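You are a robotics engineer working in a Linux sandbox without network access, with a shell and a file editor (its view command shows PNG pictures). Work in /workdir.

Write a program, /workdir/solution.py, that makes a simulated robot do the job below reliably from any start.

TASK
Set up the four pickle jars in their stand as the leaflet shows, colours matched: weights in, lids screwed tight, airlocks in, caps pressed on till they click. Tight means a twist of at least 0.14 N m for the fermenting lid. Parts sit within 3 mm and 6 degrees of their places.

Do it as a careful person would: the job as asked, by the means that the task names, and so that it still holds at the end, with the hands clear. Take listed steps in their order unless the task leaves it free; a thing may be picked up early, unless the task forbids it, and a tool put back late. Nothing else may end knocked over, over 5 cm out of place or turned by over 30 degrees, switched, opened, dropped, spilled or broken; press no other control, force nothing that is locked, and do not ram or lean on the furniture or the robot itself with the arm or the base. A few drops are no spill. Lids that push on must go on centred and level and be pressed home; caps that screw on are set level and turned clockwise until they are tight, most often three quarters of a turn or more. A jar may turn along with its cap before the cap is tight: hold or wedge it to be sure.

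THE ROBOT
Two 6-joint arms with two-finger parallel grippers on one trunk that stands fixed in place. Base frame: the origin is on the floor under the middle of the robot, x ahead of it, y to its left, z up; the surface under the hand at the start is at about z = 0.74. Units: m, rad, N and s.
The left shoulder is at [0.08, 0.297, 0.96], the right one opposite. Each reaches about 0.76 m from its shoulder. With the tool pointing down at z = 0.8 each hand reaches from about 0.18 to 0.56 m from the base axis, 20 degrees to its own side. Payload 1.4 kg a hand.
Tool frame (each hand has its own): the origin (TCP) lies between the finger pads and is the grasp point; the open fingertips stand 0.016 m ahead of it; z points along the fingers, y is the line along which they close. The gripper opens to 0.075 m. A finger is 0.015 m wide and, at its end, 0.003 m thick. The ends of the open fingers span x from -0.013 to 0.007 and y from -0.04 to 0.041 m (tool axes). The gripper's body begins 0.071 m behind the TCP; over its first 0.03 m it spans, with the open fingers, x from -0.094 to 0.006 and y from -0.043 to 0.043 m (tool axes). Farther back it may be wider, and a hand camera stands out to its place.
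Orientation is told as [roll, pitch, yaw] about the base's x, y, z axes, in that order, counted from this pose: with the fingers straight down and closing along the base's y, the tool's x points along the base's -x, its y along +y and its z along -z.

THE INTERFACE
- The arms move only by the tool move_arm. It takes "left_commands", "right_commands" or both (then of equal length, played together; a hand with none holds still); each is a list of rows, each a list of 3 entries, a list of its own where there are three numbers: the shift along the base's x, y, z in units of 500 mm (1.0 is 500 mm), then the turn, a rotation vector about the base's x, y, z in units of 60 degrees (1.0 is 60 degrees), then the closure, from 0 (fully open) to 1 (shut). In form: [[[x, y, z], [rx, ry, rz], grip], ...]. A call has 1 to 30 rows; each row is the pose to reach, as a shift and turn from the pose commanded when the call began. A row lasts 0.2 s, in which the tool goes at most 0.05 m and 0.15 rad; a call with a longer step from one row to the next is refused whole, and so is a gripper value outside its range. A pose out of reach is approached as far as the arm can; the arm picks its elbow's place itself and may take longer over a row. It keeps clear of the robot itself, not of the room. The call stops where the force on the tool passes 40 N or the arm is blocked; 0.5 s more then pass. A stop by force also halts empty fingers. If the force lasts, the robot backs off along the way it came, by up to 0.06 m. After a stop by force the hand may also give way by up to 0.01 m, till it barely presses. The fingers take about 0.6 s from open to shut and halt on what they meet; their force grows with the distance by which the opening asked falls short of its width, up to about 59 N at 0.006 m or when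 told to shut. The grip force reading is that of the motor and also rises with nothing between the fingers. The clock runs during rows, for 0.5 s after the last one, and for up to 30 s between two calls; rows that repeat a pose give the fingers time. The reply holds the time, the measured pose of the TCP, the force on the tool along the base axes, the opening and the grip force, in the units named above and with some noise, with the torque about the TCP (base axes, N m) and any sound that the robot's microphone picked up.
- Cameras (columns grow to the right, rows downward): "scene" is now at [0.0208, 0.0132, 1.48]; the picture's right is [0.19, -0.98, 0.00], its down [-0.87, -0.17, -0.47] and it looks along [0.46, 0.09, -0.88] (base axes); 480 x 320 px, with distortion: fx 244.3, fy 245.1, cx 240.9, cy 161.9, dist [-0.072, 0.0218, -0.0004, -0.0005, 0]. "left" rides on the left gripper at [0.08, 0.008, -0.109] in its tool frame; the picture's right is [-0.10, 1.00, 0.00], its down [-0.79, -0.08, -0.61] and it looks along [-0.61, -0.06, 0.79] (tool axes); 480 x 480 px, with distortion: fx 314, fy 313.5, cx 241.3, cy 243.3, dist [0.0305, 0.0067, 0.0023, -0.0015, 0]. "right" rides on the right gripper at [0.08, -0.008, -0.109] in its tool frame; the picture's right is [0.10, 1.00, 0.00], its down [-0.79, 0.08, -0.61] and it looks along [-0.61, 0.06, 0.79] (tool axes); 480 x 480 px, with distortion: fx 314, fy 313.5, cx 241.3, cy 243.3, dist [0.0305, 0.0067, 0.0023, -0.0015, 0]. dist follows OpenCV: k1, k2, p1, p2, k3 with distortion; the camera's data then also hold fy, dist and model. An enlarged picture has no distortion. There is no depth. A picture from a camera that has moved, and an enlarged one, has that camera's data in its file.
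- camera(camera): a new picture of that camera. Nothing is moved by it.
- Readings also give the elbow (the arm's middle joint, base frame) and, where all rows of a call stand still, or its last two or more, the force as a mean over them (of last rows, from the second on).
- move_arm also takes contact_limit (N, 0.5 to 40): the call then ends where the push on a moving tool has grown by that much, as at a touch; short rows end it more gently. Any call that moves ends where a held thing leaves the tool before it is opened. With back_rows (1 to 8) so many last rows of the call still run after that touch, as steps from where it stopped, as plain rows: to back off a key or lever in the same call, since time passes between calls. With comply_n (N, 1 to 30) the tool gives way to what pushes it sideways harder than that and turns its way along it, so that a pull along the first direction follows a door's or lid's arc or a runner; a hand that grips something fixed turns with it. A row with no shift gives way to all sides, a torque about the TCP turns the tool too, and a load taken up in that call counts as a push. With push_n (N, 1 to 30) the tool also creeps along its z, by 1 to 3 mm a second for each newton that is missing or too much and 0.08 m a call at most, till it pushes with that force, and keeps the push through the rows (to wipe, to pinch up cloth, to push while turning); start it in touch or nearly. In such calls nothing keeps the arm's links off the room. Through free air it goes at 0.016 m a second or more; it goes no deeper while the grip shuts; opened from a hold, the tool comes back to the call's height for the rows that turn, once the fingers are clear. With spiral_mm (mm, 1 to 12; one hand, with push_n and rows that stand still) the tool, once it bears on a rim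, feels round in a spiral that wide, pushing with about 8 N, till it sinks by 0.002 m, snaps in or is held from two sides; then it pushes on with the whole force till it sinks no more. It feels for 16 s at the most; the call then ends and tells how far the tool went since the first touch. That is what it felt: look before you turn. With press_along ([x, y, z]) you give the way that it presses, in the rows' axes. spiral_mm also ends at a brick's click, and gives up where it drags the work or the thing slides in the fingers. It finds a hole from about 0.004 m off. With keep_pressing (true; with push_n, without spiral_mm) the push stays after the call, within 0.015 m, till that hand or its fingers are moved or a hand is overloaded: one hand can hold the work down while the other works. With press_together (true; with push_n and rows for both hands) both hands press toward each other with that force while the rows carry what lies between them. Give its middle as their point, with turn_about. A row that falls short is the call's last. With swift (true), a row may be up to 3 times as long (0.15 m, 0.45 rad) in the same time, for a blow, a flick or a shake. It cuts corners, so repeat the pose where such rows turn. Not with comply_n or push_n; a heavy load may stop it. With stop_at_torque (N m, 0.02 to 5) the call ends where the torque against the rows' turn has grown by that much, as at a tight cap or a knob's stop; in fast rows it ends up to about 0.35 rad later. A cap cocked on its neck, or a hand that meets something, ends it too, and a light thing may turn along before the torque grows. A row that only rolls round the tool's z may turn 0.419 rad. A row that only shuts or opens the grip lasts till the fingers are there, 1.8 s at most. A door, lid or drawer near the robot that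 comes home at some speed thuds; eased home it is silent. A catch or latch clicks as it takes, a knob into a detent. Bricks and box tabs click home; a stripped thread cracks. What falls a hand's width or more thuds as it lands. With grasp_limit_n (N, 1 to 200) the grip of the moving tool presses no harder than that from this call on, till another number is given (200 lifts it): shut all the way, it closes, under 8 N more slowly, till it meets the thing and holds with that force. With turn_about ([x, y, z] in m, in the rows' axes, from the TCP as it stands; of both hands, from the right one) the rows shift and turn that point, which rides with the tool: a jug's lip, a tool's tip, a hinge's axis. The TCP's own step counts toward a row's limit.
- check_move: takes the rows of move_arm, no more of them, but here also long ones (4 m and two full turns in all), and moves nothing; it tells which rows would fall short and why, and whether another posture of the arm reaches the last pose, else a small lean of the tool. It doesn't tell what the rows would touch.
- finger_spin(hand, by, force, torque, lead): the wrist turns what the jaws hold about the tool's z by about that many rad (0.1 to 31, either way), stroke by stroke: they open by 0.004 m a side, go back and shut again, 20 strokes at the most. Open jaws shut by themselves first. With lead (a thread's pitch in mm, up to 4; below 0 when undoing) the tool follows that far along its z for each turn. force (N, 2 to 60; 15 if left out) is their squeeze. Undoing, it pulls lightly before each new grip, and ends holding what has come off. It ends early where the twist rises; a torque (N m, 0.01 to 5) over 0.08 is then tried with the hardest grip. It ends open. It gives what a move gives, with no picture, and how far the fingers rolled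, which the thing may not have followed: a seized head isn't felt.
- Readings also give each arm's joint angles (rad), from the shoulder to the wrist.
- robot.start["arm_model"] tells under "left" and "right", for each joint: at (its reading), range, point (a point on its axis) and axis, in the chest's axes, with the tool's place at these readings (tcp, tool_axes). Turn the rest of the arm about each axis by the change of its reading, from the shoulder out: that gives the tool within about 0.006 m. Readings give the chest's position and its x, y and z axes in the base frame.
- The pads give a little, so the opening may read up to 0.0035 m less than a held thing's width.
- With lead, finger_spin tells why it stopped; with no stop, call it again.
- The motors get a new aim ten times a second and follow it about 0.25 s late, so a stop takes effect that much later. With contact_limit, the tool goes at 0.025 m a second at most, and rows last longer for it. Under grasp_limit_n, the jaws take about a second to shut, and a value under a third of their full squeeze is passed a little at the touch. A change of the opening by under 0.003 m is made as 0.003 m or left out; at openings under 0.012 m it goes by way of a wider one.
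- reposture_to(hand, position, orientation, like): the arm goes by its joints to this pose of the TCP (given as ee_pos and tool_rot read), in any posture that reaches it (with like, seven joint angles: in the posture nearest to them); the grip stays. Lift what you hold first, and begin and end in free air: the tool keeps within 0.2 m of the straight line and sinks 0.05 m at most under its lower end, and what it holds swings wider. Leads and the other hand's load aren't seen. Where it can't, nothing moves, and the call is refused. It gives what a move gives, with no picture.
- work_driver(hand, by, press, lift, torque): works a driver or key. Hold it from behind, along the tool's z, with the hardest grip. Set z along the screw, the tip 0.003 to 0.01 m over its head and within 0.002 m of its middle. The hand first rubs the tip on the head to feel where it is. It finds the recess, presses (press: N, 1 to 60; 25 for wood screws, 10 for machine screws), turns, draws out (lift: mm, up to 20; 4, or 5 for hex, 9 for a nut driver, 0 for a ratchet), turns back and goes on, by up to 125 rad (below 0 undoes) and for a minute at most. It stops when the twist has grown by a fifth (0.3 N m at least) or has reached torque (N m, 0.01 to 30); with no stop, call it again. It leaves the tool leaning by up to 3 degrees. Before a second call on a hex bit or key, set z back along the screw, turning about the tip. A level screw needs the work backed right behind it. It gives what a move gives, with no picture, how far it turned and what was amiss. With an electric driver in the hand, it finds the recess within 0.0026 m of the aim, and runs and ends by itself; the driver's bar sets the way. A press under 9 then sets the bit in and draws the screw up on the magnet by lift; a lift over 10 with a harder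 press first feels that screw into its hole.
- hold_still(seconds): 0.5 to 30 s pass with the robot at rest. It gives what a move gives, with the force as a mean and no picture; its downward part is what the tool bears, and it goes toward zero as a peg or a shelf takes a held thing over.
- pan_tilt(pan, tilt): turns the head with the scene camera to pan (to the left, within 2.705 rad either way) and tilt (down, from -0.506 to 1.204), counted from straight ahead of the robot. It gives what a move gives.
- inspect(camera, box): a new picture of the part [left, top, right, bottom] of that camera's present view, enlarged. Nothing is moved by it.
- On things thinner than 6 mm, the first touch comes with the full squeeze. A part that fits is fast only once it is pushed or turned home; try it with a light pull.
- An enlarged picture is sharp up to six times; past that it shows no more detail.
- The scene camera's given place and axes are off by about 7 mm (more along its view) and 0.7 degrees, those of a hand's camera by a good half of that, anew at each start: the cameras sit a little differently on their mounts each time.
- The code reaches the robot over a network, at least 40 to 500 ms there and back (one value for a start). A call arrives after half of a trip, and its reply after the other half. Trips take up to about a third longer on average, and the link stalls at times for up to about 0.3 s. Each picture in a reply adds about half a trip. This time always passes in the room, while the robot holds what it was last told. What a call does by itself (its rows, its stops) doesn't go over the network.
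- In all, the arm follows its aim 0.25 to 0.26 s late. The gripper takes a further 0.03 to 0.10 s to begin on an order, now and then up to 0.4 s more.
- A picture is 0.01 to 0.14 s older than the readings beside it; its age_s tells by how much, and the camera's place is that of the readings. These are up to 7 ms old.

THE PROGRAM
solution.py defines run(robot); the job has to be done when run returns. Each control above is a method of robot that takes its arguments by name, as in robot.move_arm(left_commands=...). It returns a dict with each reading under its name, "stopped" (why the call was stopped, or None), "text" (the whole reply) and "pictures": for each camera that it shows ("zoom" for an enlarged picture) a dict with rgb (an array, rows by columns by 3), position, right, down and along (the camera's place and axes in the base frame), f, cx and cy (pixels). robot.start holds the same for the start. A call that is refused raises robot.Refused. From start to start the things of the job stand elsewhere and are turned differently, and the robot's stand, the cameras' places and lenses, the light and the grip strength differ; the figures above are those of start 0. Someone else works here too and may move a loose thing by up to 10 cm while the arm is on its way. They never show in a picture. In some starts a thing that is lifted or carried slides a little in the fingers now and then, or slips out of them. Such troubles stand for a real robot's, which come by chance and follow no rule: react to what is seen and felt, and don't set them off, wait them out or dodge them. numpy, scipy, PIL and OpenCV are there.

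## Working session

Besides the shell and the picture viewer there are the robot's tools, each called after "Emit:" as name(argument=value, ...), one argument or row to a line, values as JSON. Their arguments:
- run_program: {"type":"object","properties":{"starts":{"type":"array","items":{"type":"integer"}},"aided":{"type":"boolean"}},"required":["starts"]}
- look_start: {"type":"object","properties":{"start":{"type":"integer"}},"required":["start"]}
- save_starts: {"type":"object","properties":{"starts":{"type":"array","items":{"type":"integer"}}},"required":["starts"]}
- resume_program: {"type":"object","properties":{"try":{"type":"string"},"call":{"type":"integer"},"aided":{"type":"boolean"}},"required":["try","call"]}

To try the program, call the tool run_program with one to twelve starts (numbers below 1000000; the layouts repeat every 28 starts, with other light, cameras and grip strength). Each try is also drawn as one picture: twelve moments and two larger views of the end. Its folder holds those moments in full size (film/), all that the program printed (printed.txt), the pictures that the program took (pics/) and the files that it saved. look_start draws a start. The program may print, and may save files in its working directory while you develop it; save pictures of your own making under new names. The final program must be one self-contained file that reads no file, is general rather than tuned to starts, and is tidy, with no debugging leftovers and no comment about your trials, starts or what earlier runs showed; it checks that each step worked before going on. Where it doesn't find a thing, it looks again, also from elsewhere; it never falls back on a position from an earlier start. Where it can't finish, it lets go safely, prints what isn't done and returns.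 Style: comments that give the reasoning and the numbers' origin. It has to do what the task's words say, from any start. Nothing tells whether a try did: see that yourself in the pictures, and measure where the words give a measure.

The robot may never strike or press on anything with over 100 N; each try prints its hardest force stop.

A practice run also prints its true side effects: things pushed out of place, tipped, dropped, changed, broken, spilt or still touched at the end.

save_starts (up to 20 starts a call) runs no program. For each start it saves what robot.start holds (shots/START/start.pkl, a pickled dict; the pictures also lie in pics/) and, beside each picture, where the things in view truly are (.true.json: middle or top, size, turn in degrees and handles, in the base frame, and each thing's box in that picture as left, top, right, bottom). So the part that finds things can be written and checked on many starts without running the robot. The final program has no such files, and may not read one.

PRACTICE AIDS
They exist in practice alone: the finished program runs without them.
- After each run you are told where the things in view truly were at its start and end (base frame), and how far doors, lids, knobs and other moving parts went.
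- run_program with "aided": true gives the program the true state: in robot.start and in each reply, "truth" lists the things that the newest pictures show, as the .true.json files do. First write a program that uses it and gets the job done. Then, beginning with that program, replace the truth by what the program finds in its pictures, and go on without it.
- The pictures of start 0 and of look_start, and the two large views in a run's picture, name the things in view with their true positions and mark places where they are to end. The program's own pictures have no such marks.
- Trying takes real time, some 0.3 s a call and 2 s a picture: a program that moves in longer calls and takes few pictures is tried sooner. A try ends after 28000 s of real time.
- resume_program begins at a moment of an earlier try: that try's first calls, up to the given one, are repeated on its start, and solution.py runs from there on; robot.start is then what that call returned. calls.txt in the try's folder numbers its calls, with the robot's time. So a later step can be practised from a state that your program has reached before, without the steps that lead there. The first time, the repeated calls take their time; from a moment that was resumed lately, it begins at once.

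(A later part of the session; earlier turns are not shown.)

```bash
cd /workdir; cat src/b_shapes.py src/c_vision.py
```

```text
# ------------------------------------------------------------------------------------------------
# What the things look like. Sizes are measured in enlarged pictures; a thing's frame has its
# origin in the middle of its foot and z along its axis.
# ------------------------------------------------------------------------------------------------

PAINT = {"green": (48, 158, 72), "red": (215, 40, 40), "yellow": (245, 215, 70),
         "purple": (120, 50, 190), "orange": (245, 140, 55), "table": (100, 140, 185),
         "wood": (230, 175, 110), "clay": (228, 208, 178), "black": (38, 38, 42),
         "rack": (158, 112, 56), "white": (235, 238, 240),
         "ring": (45, 85, 150), "wall": (225, 228, 230)}
PICKLE = {"green": (190, 212, 150), "red": (225, 170, 178), "yellow": (228, 155, 85),
          "purple": (130, 58, 105)}
SHADE = 0.68  # walls look about this much darker than tops

HEIGHT = {"jar": 0.095, "weight": 0.023, "lid": 0.026, "airlock": 0.074, "cap": 0.013}
RADIUS = {"jar": 0.028, "weight": 0.0215, "lid": 0.030, "airlock": 0.015, "cap": 0.018}

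STAND_LOW, STAND_HIGH = np.array([-0.185, -0.056, 0.003]), np.array([0.185, 0.042, 0.0261])
RACK_LOW, RACK_HIGH = np.array([-0.115, -0.022, 0.0]), np.array([0.115, 0.022, 0.018])
POCKET_X = dict(zip(COLOURS, (-0.135, -0.045, 0.045, 0.135)))
POCKET_R = 0.0291
LABEL_Y, LABEL_HALF = -0.0435, (0.027, 0.008)


@functools.lru_cache(None)
def solids(kind, colour):
    """A round thing as cone frusta: (lower radius, upper radius, lower z, upper z, wall colour,
    end colour or None for a sleeve, how much it hides)."""
    def bevelled(r, z0, z1, paint):
        paint = np.array(paint, float)
        return [(r, r, z0, z1 - 0.0008, SHADE * paint, paint, 1), (r, r - 0.0008, z1 - 0.0008, z1, paint, paint, 1)]

    if kind == "jar":  # the glass hardly shows; the pickles and the band do
        pickle = np.array(PICKLE[colour], float)
        return [(0.0245, 0.0249, 0.0015, 0.0697, 0.5 * pickle + (15, 35, 40), pickle, 1),
                (0.0281, 0.0281, 0.0298, 0.0536, 0.8 * np.array(PAINT[colour]), None, 1)]
    if kind == "weight":
        clay = np.array(PAINT["clay"], float)
        return [(0.0216, 0.0216, 0.001, 0.0085, SHADE * clay, clay, 1)] + bevelled(0.007, 0.0085, 0.023, clay)
    if kind == "lid":
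        return bevelled(0.030, 0.0, 0.016, PAINT[colour]) + bevelled(0.0102, 0.016, 0.026, PAINT["black"])
    if kind == "cap":
        return bevelled(0.018, 0.0003, 0.0129, PAINT["orange"])
    white = np.array(PAINT["white"], float)  # an airlock: stem, inner bell, blue ring, clear shell
    return [(0.0044, 0.0044, 0.0004, 0.0116, 0.65 * white, 0.65 * white, 1),
            (0.0095, 0.0095, 0.032, 0.060, 0.85 * white, white, 1),
            (0.015, 0.015, 0.0444, 0.0457, np.array(PAINT["ring"], float), None, 1),
            (0.009, 0.0149, 0.0116, 0.0234, 0.9 * white, None, 0.35),
            (0.0149, 0.0148, 0.0234, 0.0736, 0.9 * white, white, 0.35)]


def outline(kind, colour, eye, spacing):
    """Points, tangents (own frame) along all that may show as an edge from eye."""
    points, tangents, tags = [], [], []

    def line(a, b, tag):
        a, b = np.array(a, float), np.array(b, float)
        n = max(1, round(norm(b - a) / spacing))
        points.append(a + (np.arange(n)[:, None] + 0.5) / n * (b - a))
        tangents.append(np.tile(unit(b - a), (n, 1)))
        tags.append(np.tile(tag, (n, 1)))

    def ring(x, r, z, tag):
        n = max(8, round(2 * np.pi * r / spacing))
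        c, s = np.cos(np.arange(n) * 2 * np.pi / n), np.sin(np.arange(n) * 2 * np.pi / n)
        points.append(np.c_[x + r * c, r * s, np.full(n, z)])
        tangents.append(np.c_[-s, c, np.zeros(n)])
        tags.append(np.tile(tag, (n, 1)))

    def rectangle(x0, y0, x1, y1, z, tag):
        corners = [(x0, y0, z), (x1, y0, z), (x1, y1, z), (x0, y1, z)]
        for i in range(4):
            line(corners[i - 1], corners[i], (tag, i))

    if kind == "stand":
        top = STAND_HIGH[2]
        rectangle(*STAND_LOW[:2], *STAND_HIGH[:2], top, 0)
        for x in POCKET_X.values():
            rectangle(x - LABEL_HALF[0], LABEL_Y - LABEL_HALF[1], x + LABEL_HALF[0], LABEL_Y + LABEL_HALF[1], top, 1)
            ring(x, POCKET_R, top, (2, 0))
    else:
        for i, (r0, r1, z0, z1, *_) in enumerate(solids(kind, colour)):
            ring(0, r0, z0, (i, 0))
            ring(0, r1, z1, (i, 1))
            # A wall's silhouette lies where the plane through the eye touches it.
            reach = (r0 + (r1 - r0) * (eye[2] - z0) / (z1 - z0)) / (norm(eye[:2]) + 1e-9)
            if abs(reach) < 1 and z1 - z0 > 0.003:
                for a in np.arctan2(eye[1], eye[0]) + np.array([-1, 1]) * np.arccos(reach):
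                    line((r0 * np.cos(a), r0 * np.sin(a), z0), (r1 * np.cos(a), r1 * np.sin(a), z1), (i, 2))
    return np.vstack(points), np.vstack(tangents), np.vstack(tags)


def hit_frustum(o, d, r0, r1, z0, z1, closed):
    """Distances at which the rays o + t d first meet a frustum, and whether at an end."""
    k = (r1 - r0) / (z1 - z0)
    rho = r0 + k * (o[2] - z0)
    a = d[:, 0] ** 2 + d[:, 1] ** 2 - (k * d[:, 2]) ** 2
    b = o[0] * d[:, 0] + o[1] * d[:, 1] - k * d[:, 2] * rho
    disc = b * b - a * (o[0] ** 2 + o[1] ** 2 - rho ** 2)
    t = (-b - np.sqrt(np.abs(disc))) / (a + 1e-15)
    z = o[2] + t * d[:, 2]
    t = np.where((disc > 0) & (t > 0) & (z >= z0) & (z <= z1), t, np.inf)
    at_end = np.zeros(len(d), bool)
    if closed and not z0 < o[2] < z1:
        r, z = (r1, z1) if o[2] > z1 else (r0, z0)
        te = (z - o[2]) / (d[:, 2] + 1e-15)
        at_end = (te > 0) & ((o[0] + te * d[:, 0]) ** 2 + (o[1] + te * d[:, 1]) ** 2 < r * r)
        t = np.where(at_end, te, t)
    return t, at_end


def hit_box(o, d, low, high):
    t0, t1 = (low - o) / (d + 1e-15), (high - o) / (d + 1e-15)
    enter, leave = np.minimum(t0, t1).max(1), np.maximum(t0, t1).min(1)
    return np.where((enter < leave) & (enter > 0), enter, np.inf)


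def stand_colours(points):
    colours = np.tile(np.array(PAINT["wood"], float), (len(points), 1))
    on_top = points[:, 2] > STAND_HIGH[2] - 1e-6
    for colour, x in POCKET_X.items():
        label = (np.abs(points[:, 0] - x) < LABEL_HALF[0]) & (np.abs(points[:, 1] - LABEL_Y) < LABEL_HALF[1])
        colours[label & on_top] = PAINT[colour]
        colours[np.hypot(points[:, 0] - x, points[:, 1]) < POCKET_R] *= 0.8
    colours[~on_top] *= SHADE
    return colours


def is_lying(pose):
    return abs(pose.z[2]) < 0.7


def cast(eye, rays, scene, behind=PAINT["table"]):
    """Distance and colour of what each ray meets. scene: a list of (kind, colour, pose)."""
    depth = np.full(len(rays), np.inf)
    seen = np.zeros((len(rays), 3)) + behind
    veils = []
    for kind, colour, pose in scene:
        o, d = (eye - pose.p) @ pose.R, rays @ pose.R
        if kind == "stand":
            t = hit_box(o, d, STAND_LOW, STAND_HIGH)
            near = t < depth
            depth[near], seen[near] = t[near], stand_colours(o + t[near, None] * d[near])
            continue
        if kind == "rack":
            t = hit_box(o, d, RACK_LOW, RACK_HIGH)
            near = t < depth
            on_top = o[2] + t[near, None] * d[near, 2:] > RACK_HIGH[2] - 1e-6
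            depth[near], seen[near] = t[near], np.where(on_top, 1, SHADE) * PAINT["rack"]
            continue
        middle = UP * HEIGHT[kind] / 2 - o
        if (middle @ middle - (d @ middle) ** 2).min() > RADIUS[kind] ** 2 + HEIGHT[kind] ** 2 / 4:
            continue
        for r0, r1, z0, z1, wall, end, hides in solids(kind, colour):
            t, at_end = hit_frustum(o, d, r0, r1, z0, z1, end is not None)
            paint = np.where(at_end[:, None], wall if end is None else end, wall)
            if hides < 1:  # on its side, the shell is lit from above and looks milky
                veils.append((t, paint, 0.9 if is_lying(pose) else hides))
            else:
                near = t < depth
                depth[near], seen[near] = t[near], paint[near]
    for t, paint, hides in veils:
        near = t < depth - 2e-4
        seen[near] += hides * (paint[near] - seen[near])
    return depth, seen


# ------------------------------------------------------------------------------------------------
# Fitting those shapes to the edges in a picture.
# ------------------------------------------------------------------------------------------------

# Brightness, red - green and yellow - blue. Brightness counts less, since shadows change it.
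OPPONENT = np.array([[0.3, 0.3, 0.3], [0.7, -0.7, 0.0], [0.4, 0.4, -0.8]], np.float32)


class Picture:
    """An enlarged (hence undistorted) picture. pose: the camera, with x right, y down, z ahead."""

    def __init__(self, data):
        self.rgb = np.ascontiguousarray(data["rgb"][..., :3])
        self.f, self.centre = data["f"], np.array([data["cx"], data["cy"]])
        axes = np.c_[data["right"], data["down"], data["along"]]
        self.told = self.pose = Pose(data["position"], Rotation.from_matrix(axes).as_matrix())
        self.size = np.array(self.rgb.shape[1::-1])
        self.hidden = np.zeros(self.rgb.shape[:2], np.uint8)  # where the robot is in the way
        self.blurred, self.backdrop = {}, None

    def project(self, points):
        local = (np.asarray(points) - self.pose.p) @ self.pose.R
        return self.centre + self.f * local[..., :2] / np.maximum(local[..., 2:], 1e-3)

    def rays(self, pixels):
        flat = (np.asarray(pixels, float) - self.centre) / self.f
        return unit(np.concatenate([flat, np.ones_like(flat[..., :1])], -1) @ self.pose.R.T)

    def on_plane(self, pixels, z):
        rays = self.rays(pixels)
        return self.pose.p + rays * ((z - self.pose.p[2]) / np.minimum(rays[..., 2:], -1e-3))

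    def floor(self):
        """For each pixel, the point of the table's plane that lies behind it."""
        return self.on_plane(np.stack(np.meshgrid(*map(np.arange, self.size)), -1), TABLE_Z)

    def shows(self, pixels, margin=3):
        inside = ((pixels > margin) & (pixels < self.size - 1 - margin)).all(-1)
        at = np.clip(pixels, 0, self.size - 1).astype(int)
        return inside & (self.hidden[at[..., 1], at[..., 0]] == 0)

    def hide(self, points):
        """Mark the convex hull of these points as hidden."""
        points = points[(points - self.pose.p) @ self.pose.z > 0.015]
        if len(points) > 2:
            hull = cv2.convexHull(np.clip(self.project(points), -9000, 9000).astype(np.int32))
            cv2.fillConvexPoly(self.hidden, hull, 1)

    def sample(self, pixels, blur):
        if blur not in self.blurred:
            self.blurred[blur] = cv2.GaussianBlur(self.rgb.astype(np.float32) @ OPPONENT.T, (0, 0), blur)
        return cv2.remap(self.blurred[blur], pixels.astype(np.float32), None, cv2.INTER_LINEAR,
                         borderMode=cv2.BORDER_REPLICATE)


class Edges:
    """The edges of one thing that a picture should show, each with its expected change of colour."""

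    def __init__(self, picture, kind, colour, pose, others, count=70):
        self.picture = picture
        eye = picture.pose.p
        distance = norm(pose.p - eye)
        spacing = 0.005 if kind == "stand" else 2 * np.pi * RADIUS[kind] / count
        spacing = max(spacing, 2.0 * distance / picture.f)
        points, tangents, tags = outline(kind, colour, pose.inv()(eye), spacing)
        world = pose(points)
        pixels = picture.project(world)
        along = picture.project(world + 1e-3 * tangents @ pose.R.T) - pixels
        normals = unit(along)[:, ::-1] * [1, -1]
        # Rays just either side of each point tell whether it is an edge, and of which colours.
        scene = [(kind, colour, pose)] + others
        step = normals * 1e-4 * picture.f / distance
        sides = np.vstack([pixels + step, pixels - step])
        behind = np.tile(picture.backdrop(picture.on_plane(pixels, TABLE_Z)), (2, 1))
        depth, seen = cast(eye, picture.rays(sides), scene, behind)
        n = len(points)
        change = (seen[:n] - seen[n:]) @ OPPONENT.T
        size = np.linalg.norm(change, axis=1)
        free = np.maximum(depth[:n], depth[n:]) > np.linalg.norm(world - eye, axis=1) - 0.0015
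        edge = free & (size > 12) & ((world - eye) @ picture.pose.z > 0.03)
        keep = edge & picture.shows(pixels)
        self.in_view = keep.sum() / max(edge.sum(), 1)
        self.points, self.tangents, self.tags = points[keep], tangents[keep], tags[keep]
        self.change, self.size = unit(change[keep]), size[keep]
        self.normals, self.pixels = normals[keep], pixels[keep]

    def __len__(self):
        return len(self.points)

    def strength(self, difference):
        """How well differences of colour (edges by places by 3) agree with the expected ones."""
        part = np.einsum("ijk,ik->ij", difference, self.change)
        cosine = part / (np.linalg.norm(difference, axis=2) + 1e-6)
        return np.maximum(part, 0) * np.clip((cosine - 0.3) / 0.5, 0, 1)

    def search(self, radius):
        """The shift (pixels, within radius) at which the picture suits these edges best; its score."""
        stride = int(np.clip(round(radius / 10), 1, 3))
        steps = np.arange(-int(radius / stride), int(radius / stride) + 1) * stride
        shifts = np.stack(np.meshgrid(steps, steps), -1).reshape(-1, 2)
        shifts = shifts[np.hypot(*shifts.T) <= radius]
        at = self.pixels[:, None] + shifts
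        across = self.normals[:, None] * (0.8 + stride)
        blur = 0.4 + 0.5 * stride
        strength = self.strength(self.picture.sample(at + across, blur) - self.picture.sample(at - across, blur))
        weight = np.sqrt(self.size)
        score = weight @ np.minimum(strength / (0.4 * self.size[:, None]), 1) / weight.sum()
        best = np.argmax(score)
        return shifts[best].astype(float), float(score[best])

    def measure(self, pose, span):
        """For each edge: its offset along its normal (pixels), a weight, and the change of that
        offset with a twist of the thing."""
        picture = self.picture
        world = pose(self.points)
        pixels = picture.project(world)
        offsets = np.arange(-span - 1.5, span + 1.6, 0.5)
        at = pixels[:, None] + offsets[:, None] * self.normals[:, None]
        profile = picture.sample(at, 0.8)
        strength = self.strength(profile[:, 4:] - profile[:, :-4])
        offsets = offsets[2:-2]
        middle = strength[:, 1:-1]
        peaks = np.where((middle >= strength[:, :-2]) & (middle > strength[:, 2:]), middle, 0)
        best = np.argmax(peaks * np.exp(-0.5 * (offsets[1:-1] / span) ** 2), 1)
        row = np.arange(len(self))
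        a, b, c = (strength[row, best + i] for i in range(3))
        offset = offsets[best + 1] + 0.25 * (a - c) / np.minimum(a - 2 * b + c, -1e-6)
        peak = peaks[row, best]
        weight = np.clip((peak - 0.04 * self.size - 1.5) / 15, 0, 1) * picture.shows(pixels)
        local = (world - picture.pose.p) @ picture.pose.R
        slope = np.c_[self.normals, -(self.normals * local[:, :2]).sum(1) / local[:, 2]]
        slope = slope * (picture.f / local[:, 2:]) @ picture.pose.R.T
        return np.where(weight > 0, offset, 0), weight, np.c_[slope, np.cross(world - pose.p, slope)]


class Fit:
    """A thing's pose as a picture shows it. prior: the covariance of a twist from the guess."""

    def __init__(self, picture, kind, colour, guess, others, prior, radius):
        self.pose, self.score, self.support, self.count = guess, 0.0, 0.0, 0
        self.information, self.pull = np.zeros((6, 6)), np.zeros(6)
        edges = Edges(picture, kind, colour, guess, others)
        self.in_view = edges.in_view
        if len(edges) < 12:
            return
        firmness = np.linalg.inv(prior + 1e-12 * np.eye(6))
        shift, self.score = edges.search(radius)
        slopes = edges.measure(guess, 1)[2]
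        self.step(guess, firmness, edges.normals @ shift, np.full(len(edges), 0.2), slopes)
        coarse = max(3.0, 0.002 * picture.f / norm(guess.p - picture.pose.p))
        for i, span in enumerate((1.5 * coarse, coarse, coarse, 2.5, 2.0, 2.0)):
            if i in (0, 3):
                edges = Edges(picture, kind, colour, self.pose, others)
                if len(edges) < 12:
                    return
            offset, weight, slopes = edges.measure(self.pose, span)
            robust = weight / (1 + (offset / (0.4 * span)) ** 2)
            self.step(guess, firmness, offset, robust, slopes)
        self.edges, self.offset, self.weight = edges, offset, weight
        self.count, self.in_view = len(edges), edges.in_view
        self.score = edges.search(1.5)[1]
        self.support = float(np.mean((weight > 0.15) & (np.abs(offset) < 1.2)))

    def step(self, guess, firmness, offset, weight, slopes):
        self.information = slopes.T @ (slopes * weight[:, None])
        pull = slopes.T @ (offset * weight)
        twist = np.linalg.solve(self.information + firmness, pull - firmness @ guess.twist_to(self.pose))
        self.pose = self.pose.nudged(twist)
        self.pull = pull - self.information @ twist
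```

```bash
cd /workdir && sed -n 1,50p src/h_plan.py; sed -n 96,340p src/h_plan.py
```

```text
# ------------------------------------------------------------------------------------------------
# Planning: which hand takes a thing and how, by way of which free places, and along which path.
# ------------------------------------------------------------------------------------------------

# height: of the grip on the thing; depth: from the fingertip back to the grip; width: what is
# gripped; opening: of the fingers round it; force: of the grip (N); load: the thing's weight (N).
Hold = collections.namedtuple("Hold", "height depth width opening force load tilts")
HOLD = {"jar": Hold(0.070, 0.016, 0.056, 0.075, 45, 2.4, range(10, 71, 10)),
        "weight": Hold(0.0185, 0.007, 0.014, 0.032, 30, 0.3, range(10, 56, 5)),
        "lid": Hold(0.0105, 0.008, 0.060, 0.075, 30, 0.1, range(10, 56, 5)),
        "airlock": Hold(0.060, 0.012, 0.030, 0.048, 30, 0.1, range(10, 76, 5)),
        "cap": Hold(0.0095, 0.007, 0.036, 0.052, 30, 0.0, range(10, 56, 5))}
# The shut fingertips on a flat thing's top.
TOUCH = {kind: Hold(HEIGHT[kind], 0.0, 0.0, 0.0, 0, 0.0, range(10, 56, 5)) for kind in ("weight", "lid", "cap")}
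# With the fingers' very ends, and higher up, a hand reaches farther: heights and depths of such grips.
STRETCH = {"jar": [(0.072, 0.012)], "weight": [(0.0195, 0.004)], "lid": [(0.012, 0.004)],
           "airlock": [(0.068, 0.005), (0.07, 0.0)], "cap": [(0.0105, 0.004)]}
HEADINGS = sorted(np.arange(-105, 106, 15) * DEG, key=abs)  # of the lean, from straight away from the shoulder
SIDEWAYS = np.array([0, 10, -10, 20, -20]) * DEG  # about the axis of a thing that lies on its side
NEAR, WIDE = 0.004, 0.015  # m kept from other things: at a grasp, and on the way
STACK_TOP = {"jar": 0.105, "weight": 0.105, "lid": 0.108, "airlock": 0.18, "cap": 0.185}  # in the stand, over the table
LIFT = 0.03  # a thing is first lifted this far, and looked at
REGRASP = 3.0  # the cost of setting a thing down on the way, against that of awkward poses
# The robot itself: the plate, and the arms' feet on it.
TRUNK = [Block((0, 0), 0, PLATE_CORNER[:2], PLATE_CORNER[2])] + [Block(yaw_axis(hand), 0, (0, 0), 1.0, 0.07) for hand in SIDE]


class Room:
    """All that a hand must keep clear of, but for the things that it is working on."""

    def __init__(self, world, without=(), extra=()):
        table = world.table
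        corners = table.middle + (lattice((-1, 1), (-1, 1), [0])[:, :2] * table.half) @ about(2, table.heading)[:2, :2].T
        walls = [Block((0.5, np.sort(corners[:, 1])[1] - 1.025), 0, (2, 1), 3.0),
                 Block((np.sort(corners[:, 0])[2] + 1.0, 0), 0, (1, 2), 3.0)]
        self.blocks = [block_of(thing) for thing in world.known() if thing.holder is None and thing not in without]
        self.blocks += [*filter(None, (world.leaflet, world.rack)), *TRUNK, *walls, *extra]
        self.middle, self.half, self.top, self.radius, heading = (
            np.array([getattr(block, name) for block in self.blocks]) for name in ("middle", "half", "top", "radius", "heading"))
        self.cos, self.sin = np.cos(heading), np.sin(heading)

    def distances(self, points):
        x, y = points[:, :1] - self.middle[:, 0], points[:, 1:2] - self.middle[:, 1]
        u, v = np.abs(x * self.cos + y * self.sin) - self.half[:, 0], np.abs(y * self.cos - x * self.sin) - self.half[:, 1]
        flat = np.hypot(np.maximum(u, 0), np.maximum(v, 0)) + np.minimum(np.maximum(u, v), 0) - self.radius
        over = points[:, 2:] - self.top
        return (np.hypot(np.maximum(flat, 0), np.maximum(over, 0)) + np.minimum(np.maximum(flat, over), 0)).min(1)

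        return top + self.hold.depth + 0.012

    def best(self, room, pose):
        """The cost and the tool's pose of the best way to have this hold on a thing at pose."""
        offset = pose.p - yaw_axis(self.arm.hand)
        away = np.pi * (self.tilt < 0) if is_lying(pose) else np.arctan2(offset[1], offset[0])
        best, slack = (np.inf, None), 0.0 if self.firm else 0.03
        for turn in SIDEWAYS if is_lying(pose) else HEADINGS:
            tool = self.tool(pose, away + turn)
            # Least awkward: the wrist right over the grip (at 10 degrees), and little sway in it.
            cost = ((np.arccos(-tool.z[2]) - 10 * DEG) / (50 * DEG)) ** 2 + (turn / (70 * DEG)) ** 2
            cost += 0 if self.firm else 3 - 200 * min(self.hold.depth, 0.005)
            if cost > best[0] or tool(fingers(self.hold.opening))[:, 2].min() < TABLE_Z - 0.001:
                continue
            gap = min(room.clearance(self.arm, tool, self.hold.opening, slack=slack), 0.03)
            if gap > NEAR and room.clearance(self.arm, tool.moved(UP * self.rise(pose)), self.hold.opening, slack=slack) > NEAR:
                # Near a straight elbow, the joints' friction can read as a force that stops the arm.
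                elbow = self.arm.posture_for(tool, slack).q[2]
                cost += (0.007 / gap) ** 2 + (0.4 / (elbow - 0.2)) ** 2 + 100 * max(0.56 - elbow, 0)
                best = min(best, (cost, tool), key=lambda each: each[0])
        return best

    def sweep(self, room, pose):
        """The widest run of headings, the anticlockwise end first, through which this hold can turn a thing."""
        offset = pose.p - yaw_axis(self.arm.hand)
        headings = np.arctan2(offset[1], offset[0]) + np.arange(90, -91, -5) * DEG
        free = [room.clearance(self.arm, tool, self.hold.opening, slack=-0.1) > 0.008
                and self.arm.posture_for(tool.moved(UP * (self.rise(pose) + 0.01)), 0.0) is not None
                for tool in (self.tool(pose, heading) for heading in headings)]
        runs = [[heading for heading, _ in run] for ok, run in itertools.groupby(zip(headings, free), lambda each: each[1]) if ok]
        return max(runs, key=len, default=[])


def polar(arm, tool):
    """A tool's pose as distance, bearing and height about the arm's yaw axis, and three angles."""
    offset = tool.p - yaw_axis(arm.hand)
    bearing = np.arctan2(offset[1], offset[0])
    angles = Rotation.from_matrix(about(2, -bearing) @ tool.R @ TOOL_DOWN).as_euler("ZXY")
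    return np.r_[norm(offset[:2]), bearing, tool.p[2], angles]


def from_polar(arm, values):
    out, bearing, height, heading, roll, pitch = values
    return Pose(yaw_axis(arm.hand) * [1, 1, 0] + about(2, bearing) @ [out, 0, height],
                about(2, bearing + heading) @ about(0, roll) @ about(1, pitch) @ TOOL_DOWN)


def find_path(room, arm, start, goal, width, load):
    """Tool poses, a row each: up, round the yaw axis (which keeps a load upright) and down. Or None."""
    def steps(a, b, pace):
        return max(norm(np.r_[b[0] - a[0], (b[1] - a[1]) * max(a[0], b[0]), b[2] - a[2]]) / pace,
                   norm(b[3:] - a[3:] + [b[1] - a[1], 0, 0]) / (3 * pace))

    def clear(a, b, least):
        count = int(steps(a, b, 0.012)) + 2
        return all(room.clearance(arm, from_polar(arm, a + part * (b - a)), width, load, 0.055) > least
                   for part in np.linspace(0, 1, count)[:0:-1])

    def exits(tool, height):
        """Where the tool can rise to. Far out it has to draw in or to lean more; close by, to move out."""
        end, least = polar(arm, tool), min(WIDE, max(room.clearance(arm, tool, width, load, 0.055), 0.0) - 0.003)
        overs = [np.r_[end[0] + np.clip(0.25 - end[0], -pull, pull), end[1], max(end[2], height), end[3:5], end[5] - lean * DEG]
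                 for lean in (0, 10, 20) for pull in (0, 0.015, 0.04, 0.1, 0.2)]
        overs.sort(key=lambda over: arm.is_stretched(from_polar(arm, over)))
        return list(itertools.islice((over for over in overs if clear(end, over, least)), 3))

    for height in min(start.p[2], goal.p[2]) + np.arange(0.01, 0.33, 0.03):
        for over in itertools.product(exits(start, height), exits(goal, height)):
            if clear(*over, WIDE - 0.0031):
                corners = [polar(arm, start), *over, polar(arm, goal)]
                return [from_polar(arm, a + part * (b - a)) for a, b in zip(corners, corners[1:]) if steps(a, b, 1) > 1e-4
                        for part in eased(steps(a, b, 0.03))]
    return None


# One carry: the tool's pose at each end, where the thing is to be then, and whether that is its place.
Leg = collections.namedtuple("Leg", "cost grasp pick put pose final")


class Planner:
    def __init__(self, world):
        self.world = world
        self.tried = []  # things and grasps since the last step that went well
        self.vetted = {}  # where each thing lay when it was found to stay within reach

    def distrust(self, thing, grasp):
        return sum(other is thing and used.arm is grasp.arm and abs(used.tilt - grasp.tilt) < 8 * DEG for other, used in self.tried)

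    def tries(self, thing):
        return sum(other is thing for other, _ in self.tried)

    def grasps(self, kind, hold=None, **options):
        hold = hold or HOLD[kind]
        return [Grasp(arm, kind, tilt * DEG, hold, **options) for arm in self.world.arms.values() for tilt in hold.tilts]

    def all_grasps(self, thing):
        """The usual holds on a thing, those at full stretch, and any others that its state calls for."""
        kind, usual = thing.kind, HOLD[thing.kind]
        grasps = self.grasps(kind)
        for height, depth in STRETCH[kind]:
            tilts = usual.tilts[-1] + np.array([-5, -2.5, 0, 1.5])
            grasps += self.grasps(kind, usual._replace(height=height, depth=depth, tilts=tuple(tilts)), firm=False)
        grasps += self.grasps(kind, usual._replace(tilts=(0, -10, -20)), firm=False)  # for things close to the robot
        if is_lying(thing.pose):  # it is gripped from above, so the lean from its axis is near a right angle
            tilts = tuple(side * tilt for side in (1, -1) for tilt in range(30, 151, 15))
            for height in (usual.height, 0.55 * HEIGHT[kind]):
                grasps += self.grasps(kind, usual._replace(height=height, depth=0.007, tilts=tilts), firm=False)
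        if thing.holder:
            thing.holder.grasp = thing.holder.grasp.as_held()
            grasps.append(thing.holder.grasp)
        return grasps

    def choices(self, grasps, room, pose):
        found = {grasp: grasp.best(room, pose) for grasp in grasps}
        return {grasp: each for grasp, each in found.items() if each[1] is not None}

    def starts(self, thing, grasps):
        """The ways to take a thing, or the one in which it is held."""
        if thing.holder:
            return {thing.holder.grasp: (0.0, thing.holder.tool)}
        found = self.choices(grasps, Room(self.world, [thing]), thing.pose)
        return {grasp: (cost + 0.5 * self.distrust(thing, grasp), tool) for grasp, (cost, tool) in found.items()}

    def cheapest(self, thing, legs):
        """The cheapest of these legs for which there is a way, or None."""
        room = Room(self.world, [thing])
        for leg in sorted(legs, key=lambda leg: leg.cost)[:8]:
            load = (leg.pick.inv() @ thing.pose)(envelope(thing.kind))
            start = leg.pick if thing.holder else leg.pick.moved(UP * LIFT)
            if find_path(room, leg.grasp.arm, start, leg.put.moved(UP * 0.045), leg.grasp.hold.width, load) is not None:
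                return leg
        return None

    def later_room(self, thing):
        """The room when this thing's turn comes: the earlier kinds are off the table and in the stand."""
        kinds, world = list(STACK_TOP), self.world
        gone = [other for kind in kinds[:kinds.index(thing.kind) + 1] for other in world.known(kind)]
        stacks = [Block(world.stand.pose([x, 0, 0]), 0, (0, 0), TABLE_Z + top, RADIUS[kind])
                  for x in POCKET_X.values() for kind, top in list(STACK_TOP.items())[:kinds.index(thing.kind) + 1]]
        return Room(world, gone, stacks)

    def hemmed_in(self, kind):
        """Things of later kinds that could not be taken any more from behind the filled stand."""
        kinds = list(STACK_TOP)
        for thing in (thing for later in kinds[kinds.index(kind) + 1:] for thing in self.world.known(later)):
            if thing.seat is None and norm(self.vetted.get(thing, 0) - thing.pose.p) > 0.01:
                if self.choices(self.all_grasps(thing), self.later_room(thing), thing.pose):
                    self.vetted[thing] = thing.pose.p
                else:
                    yield thing

    def in_the_way(self, thing):
        """Neighbours, still where they were found, without which a thing could be taken."""
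        grasps = self.all_grasps(thing)
        return [other for other in self.world.parts() if other is not thing and not other.seat and not other.set_aside
                and norm(other.middle - thing.middle) < 0.25
                and self.choices(grasps, Room(self.world, [thing, other]), thing.pose)]

    def rake(self, thing):
        """A flat thing that can't be gripped is drawn, under the shut fingertips, to where it can be.
        With the camera rolled aside they reach 35 mm farther than a grip."""
        if thing.kind not in TOUCH or thing.holder or is_lying(thing.pose):
            return None
        room, grasps, legs = Room(self.world, [thing]), self.grasps(thing.kind), []
        tips = [grasp for roll in (-90, 0, 90) for grasp in self.grasps(thing.kind, TOUCH[thing.kind], roll=roll * DEG)]
        starts = self.starts(thing, tips)
        for heading in np.arange(0, 360, 30) * DEG:
            shifts = np.outer(np.arange(0.01, 0.13, 0.01), about(2, heading)[:, 0])
            shifts = list(itertools.takewhile(lambda shift: room.distances(thing.pose.p + shift[None]) > RADIUS[thing.kind] + NEAR, shifts))
            # It is drawn 10 mm farther than it has to be, since it may slip.
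            enough = next((i + 2 for i, shift in enumerate(shifts[:-1]) if self.choices(grasps, room, thing.pose.moved(shift))), 0)
            for grasp, (cost, tool) in starts.items() if enough else []:
                if all(room.clearance(grasp.arm, tool.moved(shift), 0.0) > NEAR for shift in shifts[:enough]):
                    shift = shifts[enough - 1]
                    legs.append(Leg(cost + 20 * norm(shift), grasp, tool, tool.moved(shift), thing.pose.moved(shift), False))
        return min(legs, key=lambda leg: leg.cost, default=None)

    def turning(self, lid):
        """A grasp that can turn a seated lid by long strokes, and their headings. Upright, it can push harder."""
        room = Room(self.world, self.world.stack(lid.seat))
        sweeps = {grasp: grasp.sweep(room, Pose(lid.pose.p)) for grasp in self.grasps("lid")}
        merits = {grasp: min(len(sweep), 26) - grasp.tilt / (2 * DEG) - 10 * self.distrust(lid, grasp)
                  for grasp, sweep in sweeps.items() if len(sweep) >= 6}
        if not merits:
            raise NoWay(f"no hand has room to turn the {lid}")
        grasp = max(merits, key=merits.get)
        return grasp, sweeps[grasp]

    def pressing(self, cap):
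        """A way to set the shut fingertips on a seated cap, and the tool's pose."""
        found = self.choices(self.grasps("cap", TOUCH["cap"]), Room(self.world, self.world.stack(cap.seat)), cap.pose)
        if not found:
            raise NoWay("no hand has room to press the cap")
        grasp = min(found, key=lambda grasp: found[grasp][0] + 0.5 * self.distrust(cap, grasp))
        return grasp, found[grasp][1]

    def aside(self, thing):
        """A carry to a free place from which the thing can be taken in its turn."""
        grasps, room, later = self.all_grasps(thing), Room(self.world, [thing]), self.later_room(thing)
        starts, legs = self.starts(thing, grasps), []
        for pose in self.free_places(thing, room) if starts else []:
            rest = min((cost for cost, _ in self.choices(grasps, later, pose).values()), default=None)
            if rest is not None and (thing.holder or norm(pose.p - thing.pose.p) > 0.06):
                legs += [Leg(starts[grasp][0] + cost + rest, grasp, starts[grasp][1], tool, pose, False)
                         for grasp, (cost, tool) in self.choices(starts, room, pose).items()]
        return self.cheapest(thing, legs)

    def free_places(self, thing, room):
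        """Poses on bare table, well apart, the roomiest and handiest first."""
        points = lattice(np.arange(0.26, 0.66, 0.015), np.arange(-0.45, 0.46, 0.015), [TABLE_Z])
        size = HEIGHT[thing.kind] / 2 if is_lying(thing.pose) else RADIUS[thing.kind]
        gaps = np.minimum(room.distances(points), -self.world.table.outside(points)) - size
        merit = np.minimum(gaps, 0.06) - 0.1 * np.linalg.norm(points[:, :2] - (0.36, 0), axis=1)
        places = []
        for point in points[[i for i in np.argsort(-merit) if gaps[i] > 0.018]]:
            if len(places) < 14 and all(norm(point - other) > 0.055 for other in places):
                places.append(point)
        poses = [Pose(point) for point in places]
        if is_lying(thing.pose):
            poses += [lying(point, heading, thing.kind) for point in places[:6] for heading in np.arange(0, 360, 45) * DEG]
        return poses

    def direct(self, starts, ends, goal):
        return [Leg(starts[grasp][0] + cost, grasp, starts[grasp][1], tool, goal, True)
                for grasp, (cost, tool) in ends.items() if grasp in starts]

    def indirect(self, thing, grasps, starts, ends):
        """First legs of the ways that set the thing down once or twice."""
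        room = Room(self.world, [thing])
        places = [(pose, self.choices(grasps, room, pose)) for pose in self.free_places(thing, room)]
        onward = {grasp: cost for grasp, (cost, _) in ends.items()}  # with this grasp, what is left to pay
        legs = []
        for _ in range(2):
            later = dict(onward)
            for pose, holds in places:
                rest = REGRASP + min((cost + onward.get(grasp, np.inf) for grasp, (cost, _) in holds.items()), default=np.inf)
                for grasp, (cost, tool) in holds.items():
                    later[grasp] = min(later.get(grasp, np.inf), cost + rest)
                    if grasp in starts and rest < np.inf:
                        legs.append(Leg(starts[grasp][0] + cost + rest, grasp, starts[grasp][1], tool, pose, False))
            if legs:
                break
            onward = later
        return legs
```

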